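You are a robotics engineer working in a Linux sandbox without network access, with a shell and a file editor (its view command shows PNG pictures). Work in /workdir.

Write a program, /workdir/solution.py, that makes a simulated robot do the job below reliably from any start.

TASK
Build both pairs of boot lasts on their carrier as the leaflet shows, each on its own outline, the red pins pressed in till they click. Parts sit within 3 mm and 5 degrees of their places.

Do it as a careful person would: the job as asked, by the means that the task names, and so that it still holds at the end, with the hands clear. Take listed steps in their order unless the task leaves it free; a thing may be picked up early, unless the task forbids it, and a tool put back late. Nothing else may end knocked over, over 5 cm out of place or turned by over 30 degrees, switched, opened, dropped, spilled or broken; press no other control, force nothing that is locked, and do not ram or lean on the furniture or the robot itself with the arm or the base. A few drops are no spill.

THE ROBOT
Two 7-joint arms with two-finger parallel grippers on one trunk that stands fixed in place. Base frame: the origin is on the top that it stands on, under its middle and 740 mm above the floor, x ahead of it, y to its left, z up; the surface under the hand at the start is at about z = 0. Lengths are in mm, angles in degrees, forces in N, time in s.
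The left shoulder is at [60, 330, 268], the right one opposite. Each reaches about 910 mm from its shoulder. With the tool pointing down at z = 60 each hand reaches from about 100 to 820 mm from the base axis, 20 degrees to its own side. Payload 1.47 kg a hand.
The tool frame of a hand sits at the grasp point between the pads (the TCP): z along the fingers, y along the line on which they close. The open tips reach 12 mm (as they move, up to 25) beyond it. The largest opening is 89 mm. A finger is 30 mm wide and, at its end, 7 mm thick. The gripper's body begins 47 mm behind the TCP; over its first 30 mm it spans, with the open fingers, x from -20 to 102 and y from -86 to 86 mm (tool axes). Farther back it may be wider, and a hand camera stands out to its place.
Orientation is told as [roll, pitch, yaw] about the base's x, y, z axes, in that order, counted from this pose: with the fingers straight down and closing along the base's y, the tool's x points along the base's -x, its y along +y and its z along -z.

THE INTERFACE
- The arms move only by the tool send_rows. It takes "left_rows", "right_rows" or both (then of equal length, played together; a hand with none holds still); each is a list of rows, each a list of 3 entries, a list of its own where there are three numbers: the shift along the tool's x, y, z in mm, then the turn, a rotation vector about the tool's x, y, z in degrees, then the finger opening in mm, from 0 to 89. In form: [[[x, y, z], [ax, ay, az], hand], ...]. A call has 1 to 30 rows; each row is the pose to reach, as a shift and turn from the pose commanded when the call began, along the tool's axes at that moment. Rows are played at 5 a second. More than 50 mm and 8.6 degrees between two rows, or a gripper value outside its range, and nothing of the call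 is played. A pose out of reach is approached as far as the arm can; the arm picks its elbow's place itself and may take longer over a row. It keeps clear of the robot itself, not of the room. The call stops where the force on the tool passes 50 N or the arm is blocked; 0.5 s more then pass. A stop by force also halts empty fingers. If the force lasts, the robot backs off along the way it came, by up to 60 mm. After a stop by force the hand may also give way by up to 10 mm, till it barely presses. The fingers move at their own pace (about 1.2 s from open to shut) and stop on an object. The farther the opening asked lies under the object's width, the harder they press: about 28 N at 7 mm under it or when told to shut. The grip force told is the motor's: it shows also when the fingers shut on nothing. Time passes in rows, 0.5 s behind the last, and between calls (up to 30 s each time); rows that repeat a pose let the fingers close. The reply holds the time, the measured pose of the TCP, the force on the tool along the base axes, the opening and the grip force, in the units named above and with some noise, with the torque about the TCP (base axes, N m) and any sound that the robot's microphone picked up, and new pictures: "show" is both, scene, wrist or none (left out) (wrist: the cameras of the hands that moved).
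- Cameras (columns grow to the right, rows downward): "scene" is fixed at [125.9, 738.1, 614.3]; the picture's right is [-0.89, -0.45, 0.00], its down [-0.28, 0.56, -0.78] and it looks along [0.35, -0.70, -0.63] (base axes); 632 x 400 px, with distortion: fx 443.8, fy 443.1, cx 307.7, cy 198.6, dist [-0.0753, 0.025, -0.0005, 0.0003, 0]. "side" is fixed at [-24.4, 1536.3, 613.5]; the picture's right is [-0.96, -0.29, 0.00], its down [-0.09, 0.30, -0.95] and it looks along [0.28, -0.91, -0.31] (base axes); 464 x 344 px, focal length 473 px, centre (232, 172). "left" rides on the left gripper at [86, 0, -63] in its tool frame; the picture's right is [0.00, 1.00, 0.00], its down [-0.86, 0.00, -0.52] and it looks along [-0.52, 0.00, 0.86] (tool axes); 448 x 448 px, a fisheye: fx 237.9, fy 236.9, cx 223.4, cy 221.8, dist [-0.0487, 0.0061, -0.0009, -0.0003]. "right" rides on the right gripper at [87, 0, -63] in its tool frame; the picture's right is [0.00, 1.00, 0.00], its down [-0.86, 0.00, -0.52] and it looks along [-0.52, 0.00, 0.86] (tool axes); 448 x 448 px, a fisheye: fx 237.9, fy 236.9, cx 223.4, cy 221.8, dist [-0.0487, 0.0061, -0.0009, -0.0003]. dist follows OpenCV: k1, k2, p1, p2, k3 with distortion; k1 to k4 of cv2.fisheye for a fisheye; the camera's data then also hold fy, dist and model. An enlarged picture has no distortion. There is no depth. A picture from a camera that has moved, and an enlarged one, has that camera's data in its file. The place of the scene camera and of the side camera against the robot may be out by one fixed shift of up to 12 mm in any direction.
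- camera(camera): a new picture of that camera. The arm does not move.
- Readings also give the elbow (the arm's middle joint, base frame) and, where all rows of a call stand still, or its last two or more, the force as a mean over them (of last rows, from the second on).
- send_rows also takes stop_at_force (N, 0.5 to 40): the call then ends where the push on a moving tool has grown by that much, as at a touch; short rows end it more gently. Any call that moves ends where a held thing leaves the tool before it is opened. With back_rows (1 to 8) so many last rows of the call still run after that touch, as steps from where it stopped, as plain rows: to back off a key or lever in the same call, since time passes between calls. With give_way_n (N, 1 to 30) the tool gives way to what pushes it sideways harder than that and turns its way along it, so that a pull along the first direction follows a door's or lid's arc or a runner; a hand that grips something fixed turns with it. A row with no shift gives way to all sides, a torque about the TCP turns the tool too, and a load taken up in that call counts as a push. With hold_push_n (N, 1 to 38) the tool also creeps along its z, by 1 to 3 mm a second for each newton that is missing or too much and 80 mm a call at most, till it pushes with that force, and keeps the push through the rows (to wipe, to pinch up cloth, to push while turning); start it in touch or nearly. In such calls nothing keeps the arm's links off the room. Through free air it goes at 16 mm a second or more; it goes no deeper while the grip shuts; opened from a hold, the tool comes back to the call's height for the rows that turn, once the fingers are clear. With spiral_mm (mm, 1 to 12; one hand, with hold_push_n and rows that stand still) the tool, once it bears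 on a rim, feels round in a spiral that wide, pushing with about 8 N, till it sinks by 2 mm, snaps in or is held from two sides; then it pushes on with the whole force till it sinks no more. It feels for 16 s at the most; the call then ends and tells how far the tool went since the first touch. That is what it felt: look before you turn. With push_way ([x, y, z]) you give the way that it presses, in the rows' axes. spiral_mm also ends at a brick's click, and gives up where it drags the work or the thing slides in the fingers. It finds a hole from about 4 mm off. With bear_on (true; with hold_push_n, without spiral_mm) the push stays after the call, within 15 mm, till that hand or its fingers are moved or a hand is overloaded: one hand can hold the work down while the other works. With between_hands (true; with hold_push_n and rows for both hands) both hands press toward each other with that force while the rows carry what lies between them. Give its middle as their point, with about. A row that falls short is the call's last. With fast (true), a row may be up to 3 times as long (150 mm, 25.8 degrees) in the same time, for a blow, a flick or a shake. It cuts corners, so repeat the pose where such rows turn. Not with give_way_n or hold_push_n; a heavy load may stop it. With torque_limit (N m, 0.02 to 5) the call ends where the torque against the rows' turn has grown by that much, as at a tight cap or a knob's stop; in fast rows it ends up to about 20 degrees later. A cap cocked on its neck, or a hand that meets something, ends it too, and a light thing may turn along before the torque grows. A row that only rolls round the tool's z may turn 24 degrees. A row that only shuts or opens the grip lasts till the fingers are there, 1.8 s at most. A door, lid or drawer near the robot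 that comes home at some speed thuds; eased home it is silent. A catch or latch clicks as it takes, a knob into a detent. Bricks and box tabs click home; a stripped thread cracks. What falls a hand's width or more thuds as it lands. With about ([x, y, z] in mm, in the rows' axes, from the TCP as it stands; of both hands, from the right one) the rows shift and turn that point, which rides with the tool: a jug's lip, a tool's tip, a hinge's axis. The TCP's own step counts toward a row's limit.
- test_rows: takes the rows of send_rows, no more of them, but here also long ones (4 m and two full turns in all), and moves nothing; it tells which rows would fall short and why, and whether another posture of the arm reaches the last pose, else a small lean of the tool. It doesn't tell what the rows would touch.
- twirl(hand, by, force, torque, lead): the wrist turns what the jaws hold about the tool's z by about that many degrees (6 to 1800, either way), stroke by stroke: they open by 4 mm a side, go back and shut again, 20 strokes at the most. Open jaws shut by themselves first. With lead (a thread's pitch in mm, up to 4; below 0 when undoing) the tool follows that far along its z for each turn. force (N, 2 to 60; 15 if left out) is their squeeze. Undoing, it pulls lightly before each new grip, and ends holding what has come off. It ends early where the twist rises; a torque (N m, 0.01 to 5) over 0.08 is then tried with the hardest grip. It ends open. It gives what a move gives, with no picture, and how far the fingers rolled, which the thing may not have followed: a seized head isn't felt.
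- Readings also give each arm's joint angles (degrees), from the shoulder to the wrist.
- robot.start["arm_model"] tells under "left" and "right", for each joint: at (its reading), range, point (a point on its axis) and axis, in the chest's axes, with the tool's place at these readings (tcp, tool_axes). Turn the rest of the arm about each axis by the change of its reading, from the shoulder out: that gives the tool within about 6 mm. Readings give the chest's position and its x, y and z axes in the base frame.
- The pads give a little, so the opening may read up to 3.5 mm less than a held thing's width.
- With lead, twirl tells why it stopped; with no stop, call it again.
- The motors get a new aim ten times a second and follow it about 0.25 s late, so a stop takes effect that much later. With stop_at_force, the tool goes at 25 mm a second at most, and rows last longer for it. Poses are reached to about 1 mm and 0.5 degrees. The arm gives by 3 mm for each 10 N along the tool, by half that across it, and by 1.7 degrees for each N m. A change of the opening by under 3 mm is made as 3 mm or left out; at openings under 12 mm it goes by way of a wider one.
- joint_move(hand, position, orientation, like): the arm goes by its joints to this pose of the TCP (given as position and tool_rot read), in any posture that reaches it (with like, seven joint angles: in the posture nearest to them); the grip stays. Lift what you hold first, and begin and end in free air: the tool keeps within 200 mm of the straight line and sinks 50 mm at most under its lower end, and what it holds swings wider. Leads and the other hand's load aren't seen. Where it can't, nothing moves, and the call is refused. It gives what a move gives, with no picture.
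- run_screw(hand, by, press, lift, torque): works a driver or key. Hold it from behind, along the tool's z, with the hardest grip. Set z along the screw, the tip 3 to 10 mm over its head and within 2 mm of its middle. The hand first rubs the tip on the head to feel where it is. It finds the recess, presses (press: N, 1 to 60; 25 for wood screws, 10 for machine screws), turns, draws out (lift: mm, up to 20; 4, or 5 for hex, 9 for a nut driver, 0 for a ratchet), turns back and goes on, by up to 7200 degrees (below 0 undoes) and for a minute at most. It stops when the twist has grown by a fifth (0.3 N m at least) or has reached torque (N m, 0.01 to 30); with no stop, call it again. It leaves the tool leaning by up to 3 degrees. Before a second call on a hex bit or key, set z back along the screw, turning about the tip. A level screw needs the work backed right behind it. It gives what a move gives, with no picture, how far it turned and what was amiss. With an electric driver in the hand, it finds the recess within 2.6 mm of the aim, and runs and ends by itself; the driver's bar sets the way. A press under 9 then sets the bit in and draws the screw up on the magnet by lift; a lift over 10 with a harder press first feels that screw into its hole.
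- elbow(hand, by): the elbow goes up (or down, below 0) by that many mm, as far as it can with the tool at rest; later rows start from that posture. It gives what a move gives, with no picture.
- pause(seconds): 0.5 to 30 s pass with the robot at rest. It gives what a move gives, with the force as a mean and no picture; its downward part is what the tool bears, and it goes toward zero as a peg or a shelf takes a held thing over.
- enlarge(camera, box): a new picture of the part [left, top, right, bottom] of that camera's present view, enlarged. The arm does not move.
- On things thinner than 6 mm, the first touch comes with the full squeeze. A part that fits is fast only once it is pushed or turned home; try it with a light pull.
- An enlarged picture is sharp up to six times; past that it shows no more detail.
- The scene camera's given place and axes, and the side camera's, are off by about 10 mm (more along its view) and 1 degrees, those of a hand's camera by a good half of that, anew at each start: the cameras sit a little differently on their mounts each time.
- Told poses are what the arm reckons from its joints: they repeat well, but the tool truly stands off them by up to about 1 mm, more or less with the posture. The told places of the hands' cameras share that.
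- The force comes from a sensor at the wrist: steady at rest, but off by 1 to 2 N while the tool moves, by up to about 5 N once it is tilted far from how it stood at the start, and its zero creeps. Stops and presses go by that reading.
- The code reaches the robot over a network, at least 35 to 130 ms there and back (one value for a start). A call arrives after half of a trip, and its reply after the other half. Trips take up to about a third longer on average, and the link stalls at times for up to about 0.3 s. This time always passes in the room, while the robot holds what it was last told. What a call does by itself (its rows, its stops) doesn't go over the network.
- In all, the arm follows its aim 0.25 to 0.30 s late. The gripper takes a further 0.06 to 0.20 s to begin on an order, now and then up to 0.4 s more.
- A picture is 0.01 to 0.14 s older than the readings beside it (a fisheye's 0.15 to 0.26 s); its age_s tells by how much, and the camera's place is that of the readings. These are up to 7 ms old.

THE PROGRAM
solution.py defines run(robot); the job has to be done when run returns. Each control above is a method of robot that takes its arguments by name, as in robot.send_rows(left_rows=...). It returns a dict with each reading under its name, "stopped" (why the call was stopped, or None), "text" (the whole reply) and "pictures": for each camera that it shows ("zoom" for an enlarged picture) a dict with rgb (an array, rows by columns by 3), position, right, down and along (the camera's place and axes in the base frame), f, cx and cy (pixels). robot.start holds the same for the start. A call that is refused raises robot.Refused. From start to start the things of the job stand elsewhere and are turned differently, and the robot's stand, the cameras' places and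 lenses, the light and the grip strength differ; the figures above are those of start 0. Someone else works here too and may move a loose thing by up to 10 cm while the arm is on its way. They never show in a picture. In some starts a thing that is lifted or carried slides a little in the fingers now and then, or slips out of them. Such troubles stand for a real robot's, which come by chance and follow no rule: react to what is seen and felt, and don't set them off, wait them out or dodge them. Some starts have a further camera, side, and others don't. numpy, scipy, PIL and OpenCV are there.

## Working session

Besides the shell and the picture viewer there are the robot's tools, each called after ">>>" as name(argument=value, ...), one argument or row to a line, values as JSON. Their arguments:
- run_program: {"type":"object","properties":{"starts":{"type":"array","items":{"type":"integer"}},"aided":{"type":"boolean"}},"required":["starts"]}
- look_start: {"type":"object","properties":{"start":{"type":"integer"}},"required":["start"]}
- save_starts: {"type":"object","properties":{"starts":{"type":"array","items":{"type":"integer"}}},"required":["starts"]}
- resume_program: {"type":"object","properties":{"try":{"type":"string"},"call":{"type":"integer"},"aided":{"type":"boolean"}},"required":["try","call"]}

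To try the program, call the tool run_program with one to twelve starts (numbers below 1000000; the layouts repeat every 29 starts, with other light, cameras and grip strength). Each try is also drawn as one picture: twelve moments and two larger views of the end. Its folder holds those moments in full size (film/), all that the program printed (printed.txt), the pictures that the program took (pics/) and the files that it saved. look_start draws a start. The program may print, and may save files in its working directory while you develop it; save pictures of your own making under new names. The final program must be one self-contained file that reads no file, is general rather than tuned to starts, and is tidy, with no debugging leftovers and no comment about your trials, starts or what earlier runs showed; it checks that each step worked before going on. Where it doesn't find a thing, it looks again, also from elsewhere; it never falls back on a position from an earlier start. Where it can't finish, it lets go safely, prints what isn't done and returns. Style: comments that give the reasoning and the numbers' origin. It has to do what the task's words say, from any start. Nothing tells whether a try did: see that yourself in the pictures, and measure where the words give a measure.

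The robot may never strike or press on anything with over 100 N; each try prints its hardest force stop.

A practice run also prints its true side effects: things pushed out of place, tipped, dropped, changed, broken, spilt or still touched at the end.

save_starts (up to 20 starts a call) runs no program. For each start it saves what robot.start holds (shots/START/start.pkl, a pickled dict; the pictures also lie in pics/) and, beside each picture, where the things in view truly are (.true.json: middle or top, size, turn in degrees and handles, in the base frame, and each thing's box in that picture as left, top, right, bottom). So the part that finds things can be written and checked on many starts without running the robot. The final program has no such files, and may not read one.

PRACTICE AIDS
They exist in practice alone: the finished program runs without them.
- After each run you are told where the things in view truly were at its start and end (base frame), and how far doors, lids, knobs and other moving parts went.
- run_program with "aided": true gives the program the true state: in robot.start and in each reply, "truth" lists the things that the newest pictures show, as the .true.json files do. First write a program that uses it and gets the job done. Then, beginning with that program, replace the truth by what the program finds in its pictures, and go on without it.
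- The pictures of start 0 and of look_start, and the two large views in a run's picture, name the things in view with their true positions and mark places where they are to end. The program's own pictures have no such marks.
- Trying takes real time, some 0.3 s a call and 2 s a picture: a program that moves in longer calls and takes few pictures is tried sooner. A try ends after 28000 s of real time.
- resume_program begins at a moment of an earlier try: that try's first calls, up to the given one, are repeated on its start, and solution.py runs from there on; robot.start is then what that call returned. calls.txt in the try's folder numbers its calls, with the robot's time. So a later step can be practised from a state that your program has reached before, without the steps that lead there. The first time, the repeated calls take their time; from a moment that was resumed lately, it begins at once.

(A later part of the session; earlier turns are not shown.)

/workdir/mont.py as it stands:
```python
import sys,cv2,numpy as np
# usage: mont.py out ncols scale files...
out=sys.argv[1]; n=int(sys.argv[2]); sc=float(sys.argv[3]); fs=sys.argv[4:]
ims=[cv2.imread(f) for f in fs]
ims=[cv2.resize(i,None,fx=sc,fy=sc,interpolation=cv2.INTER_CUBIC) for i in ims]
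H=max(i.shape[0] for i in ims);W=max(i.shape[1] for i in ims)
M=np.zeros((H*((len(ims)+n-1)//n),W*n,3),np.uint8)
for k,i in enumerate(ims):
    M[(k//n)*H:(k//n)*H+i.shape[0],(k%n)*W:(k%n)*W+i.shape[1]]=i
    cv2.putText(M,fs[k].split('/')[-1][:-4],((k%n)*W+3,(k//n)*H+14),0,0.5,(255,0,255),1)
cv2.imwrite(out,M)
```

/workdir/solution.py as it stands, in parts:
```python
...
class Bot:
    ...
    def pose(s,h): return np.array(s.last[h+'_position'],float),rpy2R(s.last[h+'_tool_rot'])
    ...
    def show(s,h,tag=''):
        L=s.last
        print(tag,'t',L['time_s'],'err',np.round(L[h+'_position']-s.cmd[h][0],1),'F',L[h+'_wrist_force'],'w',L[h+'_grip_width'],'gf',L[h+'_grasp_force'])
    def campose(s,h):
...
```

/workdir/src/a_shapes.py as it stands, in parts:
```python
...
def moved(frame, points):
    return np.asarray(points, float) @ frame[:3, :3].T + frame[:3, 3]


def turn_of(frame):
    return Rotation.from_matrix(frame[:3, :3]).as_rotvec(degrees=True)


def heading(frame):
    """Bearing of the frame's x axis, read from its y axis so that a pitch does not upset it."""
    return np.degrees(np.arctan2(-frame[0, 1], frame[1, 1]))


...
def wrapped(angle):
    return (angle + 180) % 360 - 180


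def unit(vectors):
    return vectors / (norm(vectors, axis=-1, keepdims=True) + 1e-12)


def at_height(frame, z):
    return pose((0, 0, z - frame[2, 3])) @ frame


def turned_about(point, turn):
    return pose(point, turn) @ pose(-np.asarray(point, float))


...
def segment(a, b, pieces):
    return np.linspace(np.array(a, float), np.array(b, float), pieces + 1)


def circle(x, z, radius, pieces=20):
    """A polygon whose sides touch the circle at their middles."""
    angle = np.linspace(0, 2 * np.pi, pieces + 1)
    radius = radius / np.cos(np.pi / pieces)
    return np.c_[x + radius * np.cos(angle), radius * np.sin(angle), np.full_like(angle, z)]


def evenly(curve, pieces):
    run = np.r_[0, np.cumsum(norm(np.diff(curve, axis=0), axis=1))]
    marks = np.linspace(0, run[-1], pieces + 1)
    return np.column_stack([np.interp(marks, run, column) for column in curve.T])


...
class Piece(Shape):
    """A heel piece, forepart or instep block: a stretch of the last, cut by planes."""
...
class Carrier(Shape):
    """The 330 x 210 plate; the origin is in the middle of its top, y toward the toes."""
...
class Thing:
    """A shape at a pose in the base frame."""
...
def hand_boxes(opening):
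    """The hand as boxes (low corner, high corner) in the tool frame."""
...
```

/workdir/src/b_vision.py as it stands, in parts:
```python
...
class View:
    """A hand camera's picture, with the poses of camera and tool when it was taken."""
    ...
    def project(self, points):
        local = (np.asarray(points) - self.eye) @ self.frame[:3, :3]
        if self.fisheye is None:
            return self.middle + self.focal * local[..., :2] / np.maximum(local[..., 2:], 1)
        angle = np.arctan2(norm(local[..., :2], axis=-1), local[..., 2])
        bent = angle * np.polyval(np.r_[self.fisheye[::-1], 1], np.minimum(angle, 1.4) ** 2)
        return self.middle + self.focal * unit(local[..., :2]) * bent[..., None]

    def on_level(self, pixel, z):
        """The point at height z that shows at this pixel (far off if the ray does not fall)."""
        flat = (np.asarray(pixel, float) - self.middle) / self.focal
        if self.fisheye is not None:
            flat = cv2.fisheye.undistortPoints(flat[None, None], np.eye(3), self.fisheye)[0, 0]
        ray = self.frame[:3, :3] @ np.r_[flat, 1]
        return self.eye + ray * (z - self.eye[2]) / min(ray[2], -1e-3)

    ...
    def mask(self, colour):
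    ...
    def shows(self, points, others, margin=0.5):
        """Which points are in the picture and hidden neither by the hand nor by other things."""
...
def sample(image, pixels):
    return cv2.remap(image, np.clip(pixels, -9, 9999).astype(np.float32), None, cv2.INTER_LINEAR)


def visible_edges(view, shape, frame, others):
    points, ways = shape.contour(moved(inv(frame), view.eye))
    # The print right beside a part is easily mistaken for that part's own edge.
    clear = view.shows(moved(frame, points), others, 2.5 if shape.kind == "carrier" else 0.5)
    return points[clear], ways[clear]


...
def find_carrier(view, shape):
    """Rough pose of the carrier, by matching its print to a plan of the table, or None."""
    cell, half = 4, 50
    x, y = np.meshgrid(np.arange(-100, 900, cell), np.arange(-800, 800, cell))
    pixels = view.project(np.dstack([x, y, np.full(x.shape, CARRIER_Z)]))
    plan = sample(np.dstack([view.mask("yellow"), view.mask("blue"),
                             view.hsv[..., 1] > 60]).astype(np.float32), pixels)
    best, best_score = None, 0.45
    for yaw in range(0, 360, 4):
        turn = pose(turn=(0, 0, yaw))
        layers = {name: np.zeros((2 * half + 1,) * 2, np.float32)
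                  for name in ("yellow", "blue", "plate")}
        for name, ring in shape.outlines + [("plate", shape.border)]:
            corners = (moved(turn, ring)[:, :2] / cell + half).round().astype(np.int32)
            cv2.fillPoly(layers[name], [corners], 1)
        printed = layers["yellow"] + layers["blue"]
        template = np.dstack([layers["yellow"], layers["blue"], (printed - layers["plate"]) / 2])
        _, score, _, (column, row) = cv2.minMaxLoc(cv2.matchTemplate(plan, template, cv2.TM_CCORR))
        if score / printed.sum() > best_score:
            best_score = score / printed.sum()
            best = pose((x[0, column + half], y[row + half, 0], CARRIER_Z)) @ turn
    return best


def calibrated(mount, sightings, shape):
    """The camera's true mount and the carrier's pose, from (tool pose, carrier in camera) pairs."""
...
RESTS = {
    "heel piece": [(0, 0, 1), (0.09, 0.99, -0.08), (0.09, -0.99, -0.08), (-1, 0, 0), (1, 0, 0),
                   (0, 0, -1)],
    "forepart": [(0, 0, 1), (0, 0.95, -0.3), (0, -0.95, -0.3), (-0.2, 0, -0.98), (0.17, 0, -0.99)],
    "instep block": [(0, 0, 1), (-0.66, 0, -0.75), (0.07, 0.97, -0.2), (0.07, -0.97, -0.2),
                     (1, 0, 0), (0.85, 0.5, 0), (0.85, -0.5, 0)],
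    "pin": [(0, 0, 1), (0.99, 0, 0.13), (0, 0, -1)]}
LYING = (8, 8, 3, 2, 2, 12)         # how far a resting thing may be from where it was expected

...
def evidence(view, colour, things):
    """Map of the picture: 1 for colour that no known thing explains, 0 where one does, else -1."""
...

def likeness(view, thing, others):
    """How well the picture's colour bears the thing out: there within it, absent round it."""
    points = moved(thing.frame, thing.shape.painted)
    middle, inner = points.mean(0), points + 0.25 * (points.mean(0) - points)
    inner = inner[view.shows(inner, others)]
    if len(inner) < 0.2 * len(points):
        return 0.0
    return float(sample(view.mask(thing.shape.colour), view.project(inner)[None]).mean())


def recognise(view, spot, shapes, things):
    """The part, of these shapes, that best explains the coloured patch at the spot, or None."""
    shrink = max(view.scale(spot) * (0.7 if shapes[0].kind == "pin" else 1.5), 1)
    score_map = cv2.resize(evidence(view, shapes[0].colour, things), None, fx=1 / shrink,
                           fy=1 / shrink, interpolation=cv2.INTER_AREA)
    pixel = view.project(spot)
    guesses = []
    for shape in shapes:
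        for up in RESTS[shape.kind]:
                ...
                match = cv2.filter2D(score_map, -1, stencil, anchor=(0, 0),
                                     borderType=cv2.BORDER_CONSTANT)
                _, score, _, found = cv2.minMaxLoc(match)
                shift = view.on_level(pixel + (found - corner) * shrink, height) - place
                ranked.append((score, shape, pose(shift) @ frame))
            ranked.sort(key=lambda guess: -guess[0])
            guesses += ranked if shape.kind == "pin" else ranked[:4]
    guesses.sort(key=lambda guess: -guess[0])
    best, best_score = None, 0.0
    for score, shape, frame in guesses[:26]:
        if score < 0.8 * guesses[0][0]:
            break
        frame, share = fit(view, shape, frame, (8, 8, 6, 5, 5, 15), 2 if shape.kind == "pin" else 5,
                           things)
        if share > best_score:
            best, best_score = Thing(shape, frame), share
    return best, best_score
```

View /tmp/m.png

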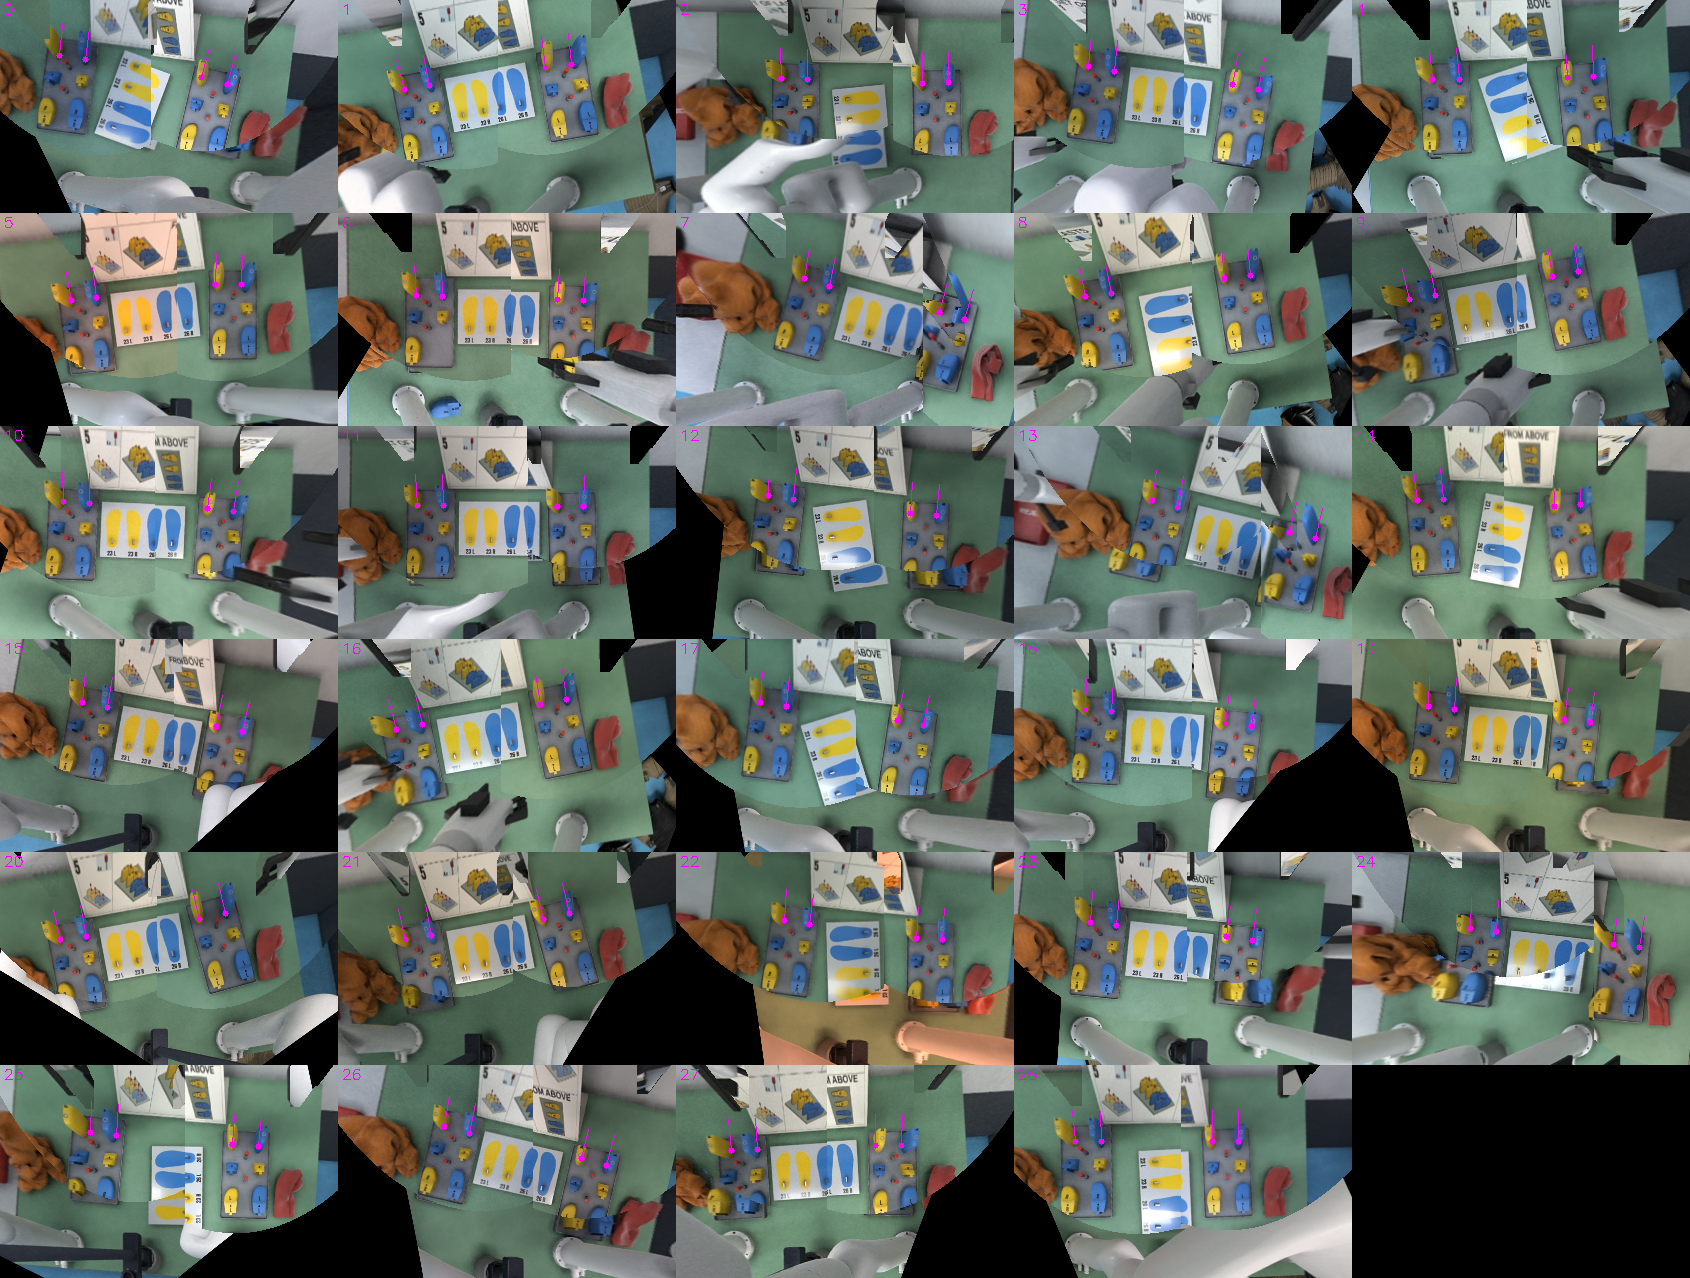

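```bash
cd /workdir && python3 - <<'EOF'
s=open('src/b_vision.py').read()
a=s.index("def likeness"); b=s.index("def recognise")
s=s[:a]+'''def patches(view, colour, things):
    """Places of the unexplained patches of that colour that could be parts, by their size."""
    least, most = (50, 700) if colour == "red" else (250, 16000)        # mm2
    _, _, stats, middles = cv2.connectedComponentsWithStats(
        (evidence(view, colour, things) > 0).astype(np.uint8))
    spots = [view.on_level(middle, 35) for middle in middles[1:]]
    return [spot for spot, area in zip(spots, stats[1:, cv2.CC_STAT_AREA])
            if least < area * (norm(spot - view.eye) / view.focal[0]) ** 2 < most]


def coloured(view, thing, others):
    """The share of the thing that shows its colour, or None if it is mostly out of sight."""
    points = moved(thing.frame, thing.shape.painted)
    points += 0.25 * (points.mean(0) - points)
    clear = view.shows(points, others)
    if clear.mean() < 0.3:
        return None
    return float(sample(view.mask(thing.shape.colour), view.project(points[clear])[None]).mean())


'''+s[b:]
s=s.replace("    best, best_score = None, 0.0\n    for score, shape, frame in guesses","    best, best_score = None, GOOD_FIT\n    for score, shape, frame in guesses").replace("    return best, best_score\n","    return best\n")
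s=s.replace("LYING = (8, 8, 3, 2, 2, 12)         # how far a resting thing may be from where it was expected","GOOD_FIT = 0.65     # a right pose finds some 0.9 of its edges, a wrong one under 0.5")
open('src/b_vision.py','w').write(s)
EOF
cat > src/c_arm.py <<'EOF'
# ---------------------------------------------------------------- arms

OPEN = 89
NEAREST, FARTHEST = 220, 700    # the upright tool's range from the shoulder, by the arm's links


class Setback(Exception):
    """A step has not worked, but may do so after another look."""


class Slipped(Setback):
    """The part has left the fingers."""


class Link:
    """The robot, with its latest readings."""

    def __init__(self, robot):
        self.robot, self.readings, self.clicks = robot, dict(robot.start), 0

    def call(self, control, **arguments):
        reply = getattr(self.robot, control)(**arguments)
        self.readings.update(reply)
        self.clicks += "click" in reply["text"]
        return reply


class Arm:
    def __init__(self, link, side):
        self.link, self.side, self.sign = link, side, 1 if side == "left" else -1
        self.shoulder = np.array([60, 330 * self.sign])
        self.opening = OPEN
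        self.lens = link.call("camera", camera=side)["pictures"][side]
        axes = np.column_stack([self.lens[name] for name in ("right", "down", "along")])
        self.mount = inv(self.tool) @ pose(self.lens["position"], turn_of(axes))

    def read(self, name):
        return np.array(self.link.readings[f"{self.side}_{name}"], float)

    @property
    def tool(self):
        turn = Rotation.from_euler("xyz", self.read("tool_rot"), degrees=True)
        return pose(self.read("position"), turn.as_rotvec(degrees=True)) @ pose(turn=(0, 180, 0))

    @property
    def width(self):
        return float(self.read("grip_width"))

    def reach(self, point):
        return norm(point[:2] - self.shoulder)

    def bearing(self, point):
        x, y = point[:2] - self.shoulder
        return np.degrees(np.arctan2(y, x))

    def glance(self):
        picture = self.link.call("camera", camera=self.side)["pictures"][self.side]
        return View(picture, self.tool, self.mount, self.width)

    def zoom(self, points, margin):
        """An enlarged picture of these points, with a margin in mm."""
        local = moved(inv(self.tool @ self.mount), points)
        depth = np.maximum(local[:, 2:], 30)
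        low, high = ((local[:, :2] - margin) / depth).min(0), ((local[:, :2] + margin) / depth).max(0)
        wanted = np.clip(np.r_[low, high], (-2, -2, -1.8, -1.8), (1.8, 1.8, 2, 2))
        lens = self.lens
        matrix = np.array([[lens["f"], 0, lens["cx"]], [0, lens["fy"], lens["cy"]], [0, 0, 1]])

        def misfit(box):    # the enlargement spans the box's four corners, undistorted
            corners = box[[0, 1, 2, 1, 0, 3, 2, 3]].reshape(4, 1, 2)
            flat = cv2.fisheye.undistortPoints(corners, matrix, np.array(lens["dist"]))[:, 0]
            return np.r_[flat.min(0), flat.max(0)] - wanted

        last = lens["rgb"].shape[0] - 1
        box = least_squares(misfit, last / 2 + 0.8 * lens["f"] * np.arctan(wanted)).x
        middle = np.clip((box[:2] + box[2:]) / 2, 20, last - 20)
        half = np.maximum((box[2:] - box[:2]) / 2, 20)
        box = np.clip(np.r_[middle - half, middle + half], 0, last).round().astype(int)
        reply = self.link.call("enlarge", camera=self.side, box=box.tolist())
        return View(reply["pictures"]["zoom"], self.tool, self.mount, self.width)

    def play(self, frames, **options):
        """Sends these tool poses as rows. Returns whether they were played without a stop."""
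        while frames:
            steps = [inv(self.tool) @ frame for frame in frames[:30]]
            # A rotation vector flips at half a turn, so a call ends short of that.
            count = next((n for n, step in enumerate(steps) if norm(turn_of(step)) > 170), 30)
            rows = [[step[:3, 3].tolist(), turn_of(step).tolist(), float(self.opening)]
                    for step in steps[:count]]
            stopped = self.link.call("send_rows", **{self.side + "_rows": rows}, **options)["stopped"]
            if stopped and "left the tool" in stopped:
                raise Slipped("the part slipped out of the fingers")
            if stopped or (frames[count:] and not self.is_at(frames[count - 1], 5, 1.2)):
                return False
            frames = frames[count:]
        return True

    def is_at(self, frame, shift=4, turn=3):
        off = inv(self.tool) @ frame
        return norm(off[:3, 3]) < shift and norm(turn_of(off)) < turn

    def way(self, start, end, step, spin=None):
        """Rows from one pose to another, eased at both ends and bent round the arm's own foot."""
        if spin is None:
            spin = wrapped(heading(end) - heading(start))
        lean = turn_of(inv(start) @ pose(turn=(0, 0, -spin)) @ end)
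        line = segment(start[:3, 3], end[:3, 3] + 1e-6, 100)
        out = line[:, :2] - self.shoulder
        reach = norm(out, axis=1)
        least = np.linspace(min(reach[0], NEAREST + 20), min(reach[-1], NEAREST + 20), 101)
        line[:, :2] = self.shoulder + unit(out) * np.maximum(reach, least)[:, None]
        line = evenly(line, 100)
        rows = max(100 * norm(line[1] - line[0]) / step, (abs(spin) + norm(lean)) / 7)
        count = int(np.ceil(rows)) + (2 if rows > 1 else 0)
        pace = np.minimum(np.minimum(np.arange(count), np.arange(count)[::-1]) + 1, 3)
        frames = []
        for share in np.cumsum(pace) / pace.sum():
            frame = pose(turn=(0, 0, spin * share)) @ start @ pose(turn=lean * share)
            frame[:3, 3] = [np.interp(100 * share, range(101), column) for column in line.T]
            frames.append(frame)
        return frames

    def move(self, target, step=30, **options):
        return self.play(self.way(self.tool, target, step) + [target], **options)

    def travel(self, target, height):
        """Up to that height of the TCP, across and down, turning the way that the wrist can."""
        for _ in range(2):
            start = self.tool
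            spin = wrapped(heading(target) - heading(start))
            swing = wrapped(self.bearing(target[:3, 3]) - self.bearing(start[:3, 3]))
            wrist = self.read("joint angles")[6] + self.sign * (spin - swing)
            spin += self.sign * (wrapped(wrist) - wrist)
            up, over = (at_height(frame, max(frame[2, 3], height)) for frame in (start, target))
            frames = self.way(up, over, 36, spin)
            if up[2, 3] > start[2, 3]:
                frames = self.way(start, up, 30) + frames
            if over[2, 3] > target[2, 3]:
                frames += self.way(over, target, 30)
            if self.play(frames + [target]) and self.is_at(target):
                return
        raise Setback(f"the {self.side} hand cannot get there")

    def set_fingers(self, opening):
        """Opens or shuts, and waits: the fingers start 0.2 to 0.6 s late and do 15 mm a row."""
        self.opening = min(opening, OPEN)
        self.play([self.tool] * 4)


def upright(point, bearing):
    """The tool pointing down, with its camera on the side that has this bearing."""
    return pose(point, (0, 0, bearing)) @ pose(turn=(180, 0, 0))


def raised(frame, by):
    return pose((0, 0, by)) @ frame


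EOF
cat > src/d_job.py <<'EOF'
# ---------------------------------------------------------------- the job

ORDER = ("heel piece", "forepart", "instep block", "pin")
GRIP_AT = {"heel piece": (-20, 0, 38), "forepart": (34, 0, 30), "instep block": (23, 0, 56),
           "pin": (8, 0, 60)}
ENTRY = {"heel piece": PEG_TOP, "forepart": 73.5, "instep block": 43.5, "pin": PIN_SHAFT}
BIAS = {"heel piece": 0, "forepart": 0.8, "instep block": 0.8, "pin": 0}
CLEAR_Z = 102


def log(*a): pass


class Job:
    def __init__(self, robot):
        self.link = Link(robot)
        self.arms = [Arm(self.link, "left"), Arm(self.link, "right")]
        self.arm = None
        self.shapes = {colour: [Piece("heel piece", colour), Piece("instep block", colour),
                                Piece("forepart", colour, "left"), Piece("forepart", colour, "right")]
                       for colour in SECTIONS}
        self.shapes["red"] = [Pin()]
        self.carrier = Thing(Carrier(), None)
        self.loose, self.built = [], {}
        self.held = self.hold = None

    def things(self, but=None):
        return [thing for thing in (self.carrier, *self.loose, *self.built.values(), self.held)
                if thing is not None and thing is not but]

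    def shape_for(self, seat, kind):
        colour, foot = Carrier.FEET[seat]
        return next(shape for shape in self.shapes[colour] + self.shapes["red"]
                    if shape.kind == kind and (kind != "forepart" or foot in shape.name))

    # ------------------------------------------------------------ moving

    def underhang(self, tool):
        points = [moved(tool, box_corners(self.arm.width))]
        if self.held:
            points.append(moved(tool @ self.hold, self.held.shape.corners))
        return tool[2, 3] - np.vstack(points)[:, 2].min()

    def travel(self, target):
        self.arm.travel(target, CLEAR_Z + max(self.underhang(self.arm.tool), self.underhang(target)))

    def park(self):
        point = np.r_[self.arm.shoulder + (230, 150 * self.arm.sign), 260]
        self.travel(upright(point, 0))

    def use(self, arm):
        if arm is not self.arm:
            self.arm = self.arms[arm is self.arms[0]]
            self.park()
            self.arm = arm

    def viewpoint(self, point, bearing, height):
        tool = upright((0, 0, height), bearing)
        camera = tool @ self.arm.mount
        hit = camera[:3, 3] + camera[:3, 2] * (point[2] - camera[2, 3]) / camera[2, 2]
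        out = (point - hit)[:2] - self.arm.shoulder
        tool[:2, 3] = self.arm.shoulder + unit(out) * np.clip(norm(out), NEAREST, 740 - height / 2)
        return tool

    # ------------------------------------------------------------ looking

    def first_look(self):
        best = GOOD_FIT
        for arm in self.arms:
            view = arm.glance()
            rough = find_carrier(view, self.carrier.shape)
            if rough is not None:
                frame, share = fit(view, self.carrier.shape, rough, (15, 15, 15, 2, 2, 5), 20)
                if share > best:
                    self.carrier.frame, best = frame, share

    def calibrate(self, arm):
        self.use(arm)
        centre, sightings = self.carrier.centre, []
        for turn, height in ((-130, 210), (-45, 140), (45, 210), (130, 140)):
            self.travel(self.viewpoint(centre, arm.bearing(centre) + arm.sign * turn, height))
            view = arm.zoom(centre[None], 0.75 * height)
            frame, share = fit(view, self.carrier.shape, self.carrier.frame, (15, 15, 15, 2, 2, 5), 24)
            sightings.append((view.tool, inv(view.frame) @ frame))
        mount, self.carrier.frame, misfit = calibrated(arm.mount, sightings, self.carrier.shape)
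        log("cal", arm.side, inv(arm.mount) @ mount, self.carrier.frame, misfit)
        arm.mount = mount

    def track_carrier(self, view):
        frame, share = fit(view, self.carrier.shape, self.carrier.frame, (3, 3, 0.5, 0.1, 0.1, 2), 6,
                           self.things(self.carrier))
        if share < GOOD_FIT:
            return False
        shift = frame @ inv(self.carrier.frame)
        for thing in (self.carrier, *self.built.values()):
            thing.frame = shift @ thing.frame
        return True

    def survey(self, point, bearing):
        self.use(min(self.arms, key=lambda arm: arm.reach(point)))
        lookout = self.viewpoint(point, bearing, 290)
        self.travel(turned_about(np.r_[self.arm.shoulder, 0],
                                 (0, 0, np.degrees(80 / self.arm.reach(lookout[:3, 3])))) @ lookout)
        witness = self.arm.glance()
        self.travel(lookout)
        wide = self.arm.glance()
        self.track_carrier(wide)
        for thing in list(self.loose):
            share = coloured(wide, thing, self.things(thing))
            if share is not None and share < 0.85:
                self.loose.remove(thing)
        for colour, shapes in self.shapes.items():
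            spots = [spot for spot in patches(wide, colour, self.things())
                     if abs(spot[1] - point[1]) < 250 and self.arm.reach(spot) < 640]
            for spot in sorted(spots, key=lambda spot: norm(spot - point))[:5]:
                view = self.arm.zoom(spot[None], 50 if colour == "red" else 75)
                thing = recognise(view, spot, shapes, self.things())
                log("spot", colour, spot, thing and (thing.shape.name, coloured(witness, thing, self.things())), thing and thing.frame)
                if thing and (coloured(witness, thing, self.things()) or 0) > 0.7:
                    self.loose.append(thing)

    def refit(self, view, thing, spread, search):
        frame, share = fit(view, thing.shape, thing.frame, spread, search, self.things(thing))
        if share > GOOD_FIT:
            thing.frame = frame
        return share > GOOD_FIT

    def look_at_held(self):
        self.held.frame = self.arm.tool @ self.hold
        view = self.arm.zoom(self.held.cloud, 5)
        if not any(self.refit(view, self.held, np.multiply((1, 1, 1, 2, 2, 2), wide), 1.5 * wide)
                   for wide in (2, 6)):
            raise Setback("the part is not seen in the hand")
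        self.hold = inv(view.tool) @ self.held.frame
        log("hold", pose(turn=(180, 0, 0)) @ self.hold)

    def place_of(self, seat, kind):
        """Where the part belongs: it follows the one that guides it."""
        frame = self.carrier.frame @ self.carrier.shape.seats[seat]
        guide = self.guide(seat, kind)
        if guide:
            mark = (HOLE_X, 0, LEDGE_Z) if kind == "pin" else (-4, 0, 70)
            frame = pose(np.r_[moved(guide.frame, mark)[:2], frame[2, 3] + mark[2]],
                         (0, 0, heading(guide.frame))) @ pose(np.negative(mark))
        return frame @ pose((HOLE_X, 0, LEDGE_Z - PIN_SHAFT)) if kind == "pin" else frame

    def guide(self, seat, kind):
        if kind != "heel piece":
            return self.built[seat, "instep block" if kind == "pin" else "heel piece"]

    def look_at_seat(self, seat, kind):
        self.held.frame = self.arm.tool @ self.hold
        guide = self.guide(seat, kind)
        outline = moved(self.carrier.frame, self.carrier.shape.outlines[seat][1])
        if guide:
            view = self.arm.zoom(guide.cloud, 8)
            found = self.refit(view, guide, (3, 3, 0.4, 0.4, 0.4, 3), 4)
        else:
            found = self.track_carrier(self.arm.zoom(outline, 25))
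        if not found:
            raise Setback("the seat is not where it was")

    # ------------------------------------------------------------ handling

    def pick(self, part, grasp):
        arm = self.arm
        width = grip_width(part.shape, grasp)
        arm.opening = min(width + 18, OPEN)
        self.travel(at_height(part.frame @ grasp, 135))
        view = arm.zoom(part.cloud, 12)
        spread = (5, 5, 1, 0.3, 0.3, 0.01) if part.shape.kind == "pin" else (5, 5, 2, 2, 2, 5)
        if not self.refit(view, part, spread, 5):
            self.loose.remove(part)
            raise Setback("the part is not where it was")
        if not arm.move(part.frame @ grasp, stop_at_force=6):
            raise Setback("the fingers met something")
        arm.set_fingers(0)
        log("gripped", width, arm.width, arm.read("grasp_force"))
        self.loose.remove(part)
        if abs(arm.width - width) > 6:
            raise Setback("the fingers missed the part")
        self.held, self.hold = part, inv(arm.tool) @ part.frame

    def insert(self, seat, kind):
        arm = self.arm
        aside = 0 if kind == "heel piece" else 45 if kind != "pin" else 30
        self.travel(self.place_of(seat, kind) @ pose((0, aside, CLEAR_Z - 12 - (30 if kind == "instep block" else 16 if kind == "pin" else 0))) @ inv(self.hold))
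        self.look_at_held()
        self.look_at_seat(seat, kind)
        place = self.place_of(seat, kind)
        def tool(height, bias=BIAS[kind]):
            return place @ pose((bias, 0, height)) @ inv(self.hold)
        def state(tag):
            log(tag, inv(place) @ arm.tool @ self.hold, "F", place[:3, :3].T @ arm.read("wrist_force"), "T", place[:3, :3].T @ arm.read("wrist_torque"), arm.width)
        arm.move(at_height(tool(0), arm.tool[2, 3]))
        arm.move(tool(ENTRY[kind] + 5)); state("entry")
        self.look_at_held()
        arm.move(tool(ENTRY[kind] + 2)); state("entry")
        ok = arm.move(tool(ENTRY[kind] - 7), step=1.5, stop_at_force=6); state("in")
        if not ok:
            raise Setback("rim")
        if kind == "instep block":
            arm.move(tool(14, 0), step=4, stop_at_force=10); state("in2")
        arm.move(tool(3, BIAS[kind] * (kind == "forepart")), step=4, stop_at_force=10); state("in3")
        arm.move(raised(arm.tool, -12), step=1, stop_at_force=35 if kind == "pin" else 12); state("home")
        self.look_at_held(); state("home")
        part, self.held = self.held, None
        arm.set_fingers(arm.width + 9)
        self.built[seat, kind] = part
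        arm.move(at_height(arm.tool, 135))
        view = arm.zoom(part.cloud, 10)
        self.refit(view, part, (2, 2, 2, 2, 2, 2), 3)
        log("placed", inv(place) @ part.frame)

    def work(self):
        self.first_look()
        for arm in self.arms:
            self.calibrate(arm)
            self.survey(self.carrier.centre + (-60, 290 * arm.sign, 0), 0)
        for kind in ORDER:
            for seat in range(4):
                shape, place = self.shape_for(seat, kind), self.place_of(seat, kind)
                log("=====", seat, shape.name)
                arm, part = min(((arm, part) for arm in self.arms for part in self.loose if part.shape is shape),
                                key=lambda pair: max(pair[0].reach(pair[1].centre), pair[0].reach(place[:3, 3])))
                if kind == "pin":
                    part.frame = pose(moved(part.frame, (0, 0, 40)) - (0, 0, 40))
                self.use(arm)
                self.pick(part, upright(GRIP_AT[kind], 0))
                self.insert(seat, kind)
        self.park()


def box_corners(opening):
    boxes = hand_boxes(opening)
    return np.vstack([boxes[:, pick, (0, 1, 2)] for pick in np.ndindex(2, 2, 2)])


def grip_width(shape, grasp):
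    x, y, z = moved(inv(grasp), shape.cloud).T
    return np.ptp(y[(abs(x) < 15) & (z > -14) & (z < 24)])


def run(robot):
    Job(robot).work()
EOF
cat > dev/debug.py <<'EOF'


# ======== dev only
import time as _time, traceback as _tb
np.set_printoptions(precision=1,suppress=True,linewidth=200)
_L=dict(f=None,n=0,t=0,pic=0,inrec=False)
def _fmt(a):
    if isinstance(a,np.ndarray) and a.shape==(4,4): return f"{a[:3,3]}r{Rotation.from_matrix(a[:3,:3]).as_euler('xyz',degrees=True)}"
    if isinstance(a,float): return f"{a:.2f}"
    return str(a)
def log(*a): _L['f'].write(f"{_L['n']:3d} {_L['t']:6.1f} "+' '.join(map(_fmt,a))+'\n'); _L['f'].flush()
_call=Link.call
def _c(self,control,**kw):
    r=_call(self,control,**kw); _L['n']+=1; _L['t']=self.readings['time_s']
    if r.get('stopped'): log('   STOP',r['stopped'][:150])
    for line in r['text'].split('\n'):
        if any(w in line.lower() for w in('sound','click','thud','heard','crack')): log('   SOUND',line[:200],[k for k in r if 'sound' in k])
    return r
Link.call=_c
def _save(view,shape,frame,others,tag):
    im=view.rgb.copy()
    if shape is not None:
        p,w=visible_edges(view,shape,frame,others)
        for u in view.project(moved(frame,p)): cv2.circle(im,tuple((u*16).round().astype(int).tolist()),12,(255,0,255),-1,cv2.LINE_AA,4)
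    _L['pic']+=1; cv2.imwrite(f"o{_L['n']:03d}_{_L['pic']}_{tag}.jpg",im[:,:,::-1],[1,80])
_fit=fit
def fit(view,shape,guess,spread,search,others=()):
    f,s=_fit(view,shape,guess,spread,search,others)
    if not _L['inrec']:
        log('   fit',shape.name,f"{s:.2f}",inv(guess)@f); _save(view,shape,f,others,f"{shape.kind[:4]}_{s:.2f}")
    return f,s
_rec=recognise
def recognise(view,spot,shapes,things):
    _L['inrec']=True
    try: t=_rec(view,spot,shapes,things)
    finally: _L['inrec']=False
    _save(view,t and t.shape,t and t.frame,things,'rec'); return t
_run=run
def run(robot):
    _L.update(f=open('log.txt','w'),n=0,t=0,pic=0); t=_time.time()
    try: _run(robot)
    except Exception: log(_tb.format_exc()); print('EXC',_tb.format_exc()[-300:])
    print('real',round(_time.time()-t),'calls',_L['n'],'sim',_L['t'])
EOF
cat > mk.sh <<'EOF'
#!/bin/sh
cd /workdir; cat src/*.py dev/debug.py > solution.py; python3 -c "import ast;ast.parse(open('solution.py').read())"
EOF
chmod +x mk.sh; ./mk.sh
```

```text
(no output)
```

>>> run_program(
  starts=[0],
)

```text
start 0: the program ran to its end; ended at 253 s after 142 calls; force stops 0; side effects: last fore is still touched; picture: runs/009_start0/film.png
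truly, at the start (base frame, mm): last carrier middle [395.0, 71.0, 14.0], turned 160.0 degrees; yellow heel piece middle [580.0, 361.0, 42.0], turned -5.0 degrees; yellow left forepart middle [268.0, -157.0, 25.0], turned -10.0 degrees; yellow instep block middle [466.0, 272.0, 27.0], turned -5.0 degrees; yellow heel piece middle [490.0, -206.0, 42.0], turned -15.0 degrees; yellow right forepart middle [355.0, 395.0, 25.0], turned -10.0 degrees; yellow instep block middle [367.0, -288.0, 27.0], turned -15.0 degrees; blue heel piece middle [563.0, 258.0, 42.0], turned -7.0 degrees; blue left forepart middle [252.0, -264.0, 26.0], turned -12.0 degrees; blue instep block middle [480.0, 377.0, 27.0], turned -7.0 degrees; blue heel piece middle [463.0, -308.0, 42.0], turned -16.0 degrees; blue right forepart middle [348.0, 289.0, 26.0], turned -11.0 degrees; blue instep block middle [391.0, -185.0, 27.0], turned -16.0 degrees; red lock pin middle [432.0, 330.0, 28.0], turned 82.0 degrees; red lock pin middle [522.0, 319.0, 28.0], turned 82.0 degrees; red lock pin middle [339.0, -227.0, 28.0], turned 77.0 degrees
truly, at the end (base frame, mm): last carrier middle [395.0, 71.0, 14.0], turned 160.0 degrees; yellow heel piece middle [522.0, 70.0, 49.0], turned -110.0 degrees; yellow left forepart middle [540.0, -12.0, 120.0], turned -110.0 degrees; yellow instep block middle [466.0, 272.0, 27.0], turned -5.0 degrees; yellow heel piece middle [447.0, 97.0, 49.0], turned -110.0 degrees; yellow right forepart middle [355.0, 395.0, 25.0], turned -10.0 degrees; yellow instep block middle [367.0, -288.0, 27.0], turned -15.0 degrees; blue heel piece middle [373.0, 128.0, 49.0], turned -110.0 degrees; blue left forepart middle [252.0, -264.0, 26.0], turned -12.0 degrees; blue instep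 block middle [480.0, 377.0, 27.0], turned -7.0 degrees; blue heel piece middle [298.0, 156.0, 49.0], turned -111.0 degrees; blue right forepart middle [348.0, 289.0, 26.0], turned -11.0 degrees; blue instep block middle [391.0, -185.0, 27.0], turned -16.0 degrees; red lock pin middle [432.0, 330.0, 28.0], turned 82.0 degrees; red lock pin middle [522.0, 319.0, 28.0], turned 82.0 degrees; red lock pin middle [339.0, -227.0, 28.0], turned 77.0 degrees
EXC t(seat, kind)
    ~~~~~~~~~~~^^^^^^^^^^^^
  File "solution.py", line 1023, in insert
    self.look_at_seat(seat, kind)
    ~~~~~~~~~~~~~~~~~^^^^^^^^^^^^
  File "solution.py", line 995, in look_at_seat
    raise Setback("the seat is not where it was")
<run_path>.Setback: the seat is not where it was

real 251 calls 142 sim 253.1
```

```bash
cd /workdir && ls runs/009_start0 | head -100 | tr '\n' ' '; du -sh runs/009_start0; cut -c1-190 runs/009_start0/log.txt | awk 'NR<62 || NR>100'
```

```text
calls.txt film film.png log.txt o003_1_carr_0.99.jpg o004_2_carr_0.97.jpg o008_3_carr_1.00.jpg o010_4_carr_1.00.jpg o012_5_carr_1.00.jpg o014_6_carr_0.98.jpg o018_7_carr_1.00.jpg o019_8_rec.jpg o020_9_rec.jpg o021_10_rec.jpg o022_11_rec.jpg o023_12_rec.jpg o024_13_rec.jpg o025_14_rec.jpg o026_15_rec.jpg o027_16_rec.jpg o028_17_rec.jpg o032_18_carr_0.99.jpg o034_19_carr_1.00.jpg o036_20_carr_0.98.jpg o038_21_carr_1.00.jpg o042_22_carr_1.00.jpg o043_23_rec.jpg o044_24_rec.jpg o045_25_rec.jpg o046_26_rec.jpg o047_27_rec.jpg o048_28_rec.jpg o049_29_rec.jpg o050_30_rec.jpg o051_31_rec.jpg o052_32_rec.jpg o053_33_rec.jpg o054_34_rec.jpg o057_35_heel_0.96.jpg o061_36_heel_0.69.jpg o062_37_carr_1.00.jpg o065_38_heel_0.70.jpg o070_39_heel_0.68.jpg o073_40_heel_0.98.jpg o076_41_heel_0.99.jpg o081_42_heel_0.76.jpg o082_43_carr_1.00.jpg o085_44_heel_0.81.jpg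 o090_45_heel_0.82.jpg o093_46_heel_0.98.jpg o097_47_heel_0.96.jpg o101_48_heel_0.67.jpg o102_49_carr_0.99.jpg o105_50_heel_0.67.jpg o110_51_heel_0.66.jpg o113_52_heel_0.96.jpg o116_53_heel_0.99.jpg o121_54_heel_0.77.jpg o122_55_carr_1.00.jpg o125_56_heel_0.83.jpg o130_57_heel_0.92.jpg o133_58_heel_0.98.jpg o137_59_fore_0.97.jpg o141_60_fore_0.86.jpg o142_61_heel_0.00.jpg pics printed.txt solution.py 25M	runs/009_start0
  3    0.0    fit carrier 0.99 [ 6.8 -6.3 13.2]r[ 0.   0.1 -0.2]
  4    0.0    fit carrier 0.97 [ 2.5 -4.7 -5.3]r[ 0.1 -0.5 -0.2]
  8   11.2    fit carrier 1.00 [-0.6  0.   0.1]r[ 0.1 -0.  -0. ]
 10   15.1    fit carrier 1.00 [-4.4 -1.4 -0.4]r[-0.1  0.1  0.1]
 12   19.0    fit carrier 1.00 [-3.3 -7.2  0.2]r[-0.2 -0.2 -0. ]
 14   22.9    fit carrier 0.98 [ 1.4 -5.3 -0.2]r[-0.  -0.3 -0. ]
 14   22.9 cal left [ 0.1 -3.9 12.6]r[ 0.1  0.5 -0.3] [394.4  70.8  12.1]r[ -0.    0.  160.3] 0.20
 18   28.5    fit carrier 1.00 [-3.  -2.1  0.2]r[ 0.  0. -0.]
 19   28.5 spot yellow [365.  394.7  35. ] ('yellow right forepart', 1.0) [313.5 400.1   6.2]r[-0.1 -0.2 -9.1]
 20   28.5 spot yellow [472.2 278.6  35. ] ('yellow instep block', 1.0) [450.1 273.8 -24.2]r[-0.1 -0.2 -4.2]
 21   28.5 spot yellow [587.2 363.1  35. ] ('yellow heel piece', 1.0) [606.9 360.7   6.6]r[ 0.  -0.1 -4.2]
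 22   28.5 spot yellow [  3.1 235.2  35. ] None None
 23   28.5 spot yellow [-13.8 127.   35. ] None None
 24   28.5 spot blue [358.7 291.9  35. ] ('blue right forepart', 1.0) [299.7 295.6   5.7]r[ -0.2   0.6 -10.1]
 25   28.5 spot blue [484.9 377.1  35. ] ('blue instep block', 1.0) [463.5 379.7 -25. ]r[-0.  -0.3 -6.2]
 26   28.5 spot blue [569.6 257.9  35. ] ('blue heel piece', 1.0) [594.  256.5   5.6]r[ 0.1 -0.1 -6.3]
 27   28.5 spot red [429.9 330.5  35. ] ('red pin', 0.855072463768116) [432.5 330.7   0.8]r[ 0.5 -1.2 -0.2]
 28   28.5 spot red [522.2 318.6  35. ] ('red pin', 0.9516908212560387) [522.3 319.    0.5]r[ 0.3 -0.4  1.1]
 32   46.6    fit carrier 0.99 [13.4  2.8 -4.4]r[ 0.4 -0.4 -0.4]
 34   50.5    fit carrier 1.00 [ 4.3 -8.5 -4. ]r[-0.3 -0.5 -0.3]
 36   54.4    fit carrier 0.98 [-7.9  0.2 -4.4]r[-0.5  0.4 -0.3]
 38   58.3    fit carrier 1.00 [ 0.4 12.3 -4.1]r[ 0.4  0.6 -0.4]
 38   58.3 cal right [-3.7  8.9  1.8]r[-0.4  0.1  0.4] [394.7  70.8  12. ]r[  0.   -0.  159.6] 0.13
 42   64.3    fit carrier 1.00 [-1.2  0.3 -0.6]r[0.  0.1 0. ]
 43   64.3 spot yellow [ 376.6 -284.2   35. ] ('yellow instep block', 1.0) [ 350.3 -283.9  -24.6]r[ -0.1   0.1 -15.3]
 44   64.3 spot yellow [ 282.9 -160.5   35. ] ('yellow left forepart', 1.0) [ 227.2 -148.3    5.6]r[  0.2  -0.2 -10.2]
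 45   64.3 spot yellow [ 491.5 -206.9   35. ] ('yellow heel piece', 0.9813432835820896) [ 515.8 -214.1    5.4]r[ -0.   -0.1 -15.3]
 46   64.3 spot yellow [627.4 -89.4  35. ] None None
 47   64.3 spot yellow [648.3 -82.1  35. ] None None
 48   64.3 spot blue [ 400.2 -186.6   35. ] ('blue instep block', 1.0) [ 374.9 -180.5  -25.3]r[ -0.1  -0.3 -16.2]
 49   64.3 spot blue [ 266.4 -262.7   35. ] ('blue left forepart', 1.0) [ 202.5 -250.5    7.7]r[ -0.2   3.2 -12.3]
 50   64.3 spot blue [ 463.9 -310.8   35. ] ('blue heel piece', 1.0) [ 491.5 -316.9    5.3]r[  0.   -0.1 -16.3]
 51   64.3 spot blue [ 592.  -105.2   35. ] None None
 52   64.3 spot blue [607.4 -99.   35. ] None None
 53   64.3 spot red [ 333.2 -227.8   35. ] ('red pin', 1.0) [ 338.2 -227.7    2.7]r[ 0.  -0.4 -0.2]
 54   64.3 spot red [ 423.2 -249.1   35. ] ('red pin', 1.0) [ 426.  -248.5    2.5]r[ 0.1 -0.4 -0.2]
 54   64.3 ===== 0 yellow heel piece
 57   79.8    fit yellow heel piece 0.96 [-0.1 -0.6 -1.6]r[-0.  -0.1  0.1]
 59   86.5 gripped 38.93 39.20 27.4
 61   92.3    fit yellow heel piece 0.69 [0.1 0.7 0.6]r[-0. -0.  1.]
 61   92.3 hold [ 20.1   0.5 -38. ]r[-0.2  0.   0.8]
 62   92.3    fit carrier 1.00 [0.8 0.6 0.7]r[0.  0.1 0.7]
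 64   95.3 entry [-0.6 -0.4 20.6]r[-0.1  0.2 -0.2] F [ 0.  -0.1 -0.8] T [ 0. -0.  0.] 39.20
 65   95.3    fit yellow heel piece 0.70 [ 0.1 -0.   0. ]r[-0.  -0.1 -0. ]
 65   95.3 hold [ 20.2   0.5 -38. ]r[-0.2 -0.1  0.7]
 66   96.4 entry [ 0.1  0.6 18.2]r[-0.2  0.1  0.2] F [ 0.2 -0.2 -0.7] T [0. 0. 0.] 39.20
 67   99.0 in [-0.3 -0.   8.8]r[0.5 0.1 0.2] F [ 0.4  0.4 -0.6] T [ 0.  -0.1  0. ] 39.20
 68  100.6 in3 [-0.3 -0.1  3.3]r[-0.3  0.1 -0.3] F [-0.2 -0.2 -0.8] T [ 0. -0.  0.] 39.20
 69  103.4    STOP stopped in row 11 (left hand): the force on the tool changed by as much as was asked; the commanded pose now lies on the row's line, as far along as t
 69  103.4 home [-0.4  0.2 -0.2]r[-0.3  0.1 -0.3] F [-0.4 -1.1  1.1] T [ 0. -0.  0.] 39.20
 70  103.4    fit yellow heel piece 0.68 [0.1 0.  0. ]r[ 0.  -0.1  0.1]
 70  103.4 hold [ 20.3   0.5 -38. ]r[-0.2 -0.2  0.8]
 70  103.4 home [-0.3  0.2 -0.2]r[-0.2 -0.  -0.2] F [-0.4 -1.1  1.1] T [ 0. -0.  0.] 39.20
 73  107.1    fit yellow heel piece 0.98 [ 0.3  0.1 -0.2]r[ 0.1 -0.2  0. ]
 73  107.1 placed [ 0.1  0.4 -0.4]r[-0.2 -0.2 -0.2]
 73  107.1 ===== 1 yellow heel piece
 76  115.0    fit yellow heel piece 0.99 [-0.2  0.4 -0.3]r[-0.  -0.1  0.1]
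 78  121.5 gripped 38.93 39.20 27.0
 81  132.1    fit yellow heel piece 0.76 [-0.4 -1.6  0.3]r[ 0.1 -0.3 -1.7]
 81  132.1 hold [ 20.3  -0.2 -38. ]r[ 0.4 -0.4 -1.7]
 82  132.1    fit carrier 1.00 [ 0.9 -1.1 -0. ]r[-0.1 -0.1 -0.7]
125  215.2    fit blue heel piece 0.83 [ 0. -0. -0.]r[ 0.  -0.1  0. ]
125  215.2 hold [ 19.8  -0.2 -37.6]r[ 0.1 -0.5 -0.4]
126  216.3 entry [ 0.   0.2 17.6]r[-0.1 -0.2  0.3] F [ 0.4  0.1 -1.2] T [-0.   0.1 -0. ] 42.50
127  218.7 in [ 0.  -0.   9.6]r[-0.2 -0.2 -0.2] F [ 0.3 -0.1 -1.1] T [-0.  0.  0.] 42.50
128  220.3 in3 [-0.1  0.3  2.9]r[ 0.2  0.2 -0.2] F [ 0.3 -0.1 -1.3] T [ 0.  0. -0.] 42.50
129  223.0    STOP stopped in row 11 (right hand): the force on the tool changed by as much as was asked; the commanded pose now lies on the row's line, as far along as 
129  223.0 home [0.1 0.3 0. ]r[ 0.1  0.1 -0.2] F [ 1.  -0.2  0.9] T [-0. -0.  0.] 42.50
130  223.0    fit blue heel piece 0.92 [ 0.1 -0.   0. ]r[-0.  -0.3 -0. ]
130  223.0 hold [ 19.9  -0.2 -37.6]r[ 0.  -0.8 -0.5]
130  223.0 home [0.2 0.3 0. ]r[ 0.1 -0.2 -0.3] F [ 1.  -0.2  0.9] T [-0. -0.  0.] 42.50
133  226.7    fit blue heel piece 0.98 [ 0.2 -0.1  0.1]r[-0.2 -0.  -0.1]
133  226.7 placed [0.4 0.2 0.1]r[-0.1 -0.2 -0.4]
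133  226.7 ===== 0 yellow left forepart
137  240.8    fit yellow left forepart 0.97 [-0.8  0.   0.3]r[0.3 0.1 0.8]
139  247.7 gripped 51.37 51.70 27.2
141  253.1    fit yellow left forepart 0.86 [-0.3 -0.  -1.1]r[-0.6 -0.2  1. ]
141  253.1 hold [-34.    0.1 -31.6]r[-0.5 -0.2  1. ]
142  253.1    fit yellow heel piece 0.00 [-0.  0.  0.]r[-0.  0.  0.]
142  253.1 Traceback (most recent call last):
  File "solution.py", line 1120, in run
    try: _run(robot)
         ~~~~^^^^^^^
  File "solution.py", line 1079, in run
    Job(robot).work()
    ~~~~~~~~~~~~~~~^^
  File "solution.py", line 1064, in work
    self.insert(seat, kind)
    ~~~~~~~~~~~^^^^^^^^^^^^
  File "solution.py", line 1023, in insert
    self.look_at_seat(seat, kind)
    ~~~~~~~~~~~~~~~~~^^^^^^^^^^^^
  File "solution.py", line 995, in look_at_seat
    raise Setback("the seat is not where it was")
<run_path>.Setback: the seat is not where it was
```

```bash
cd /workdir && R=runs/009_start0; python3 mont.py /tmp/m.png 4 0.8 $R/o061* $R/o062* $R/o101* $R/o133* $R/o141* $R/o142* $R/o018* $R/o042*; grep -m1 -A12 "stopped in row" $R/calls.txt | cut -c1-300 | head -5; sed -n 56,74p $R/calls.txt | cut -c1-200
```

```text
56 79.8 s send_rows
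57 79.9 s enlarge
58 84.5 s send_rows
59 86.5 s send_rows
60 92.3 s send_rows
61 92.3 s enlarge
62 92.5 s enlarge
63 93.5 s send_rows
64 95.3 s send_rows
65 95.4 s enlarge
66 96.4 s send_rows
67 99.0 s send_rows
68 100.6 s send_rows
69 103.4 s send_rows
70 103.4 s enlarge
71 105.3 s send_rows
72 107.1 s send_rows
73 107.1 s enlarge
74 111.6 s send_rows
```

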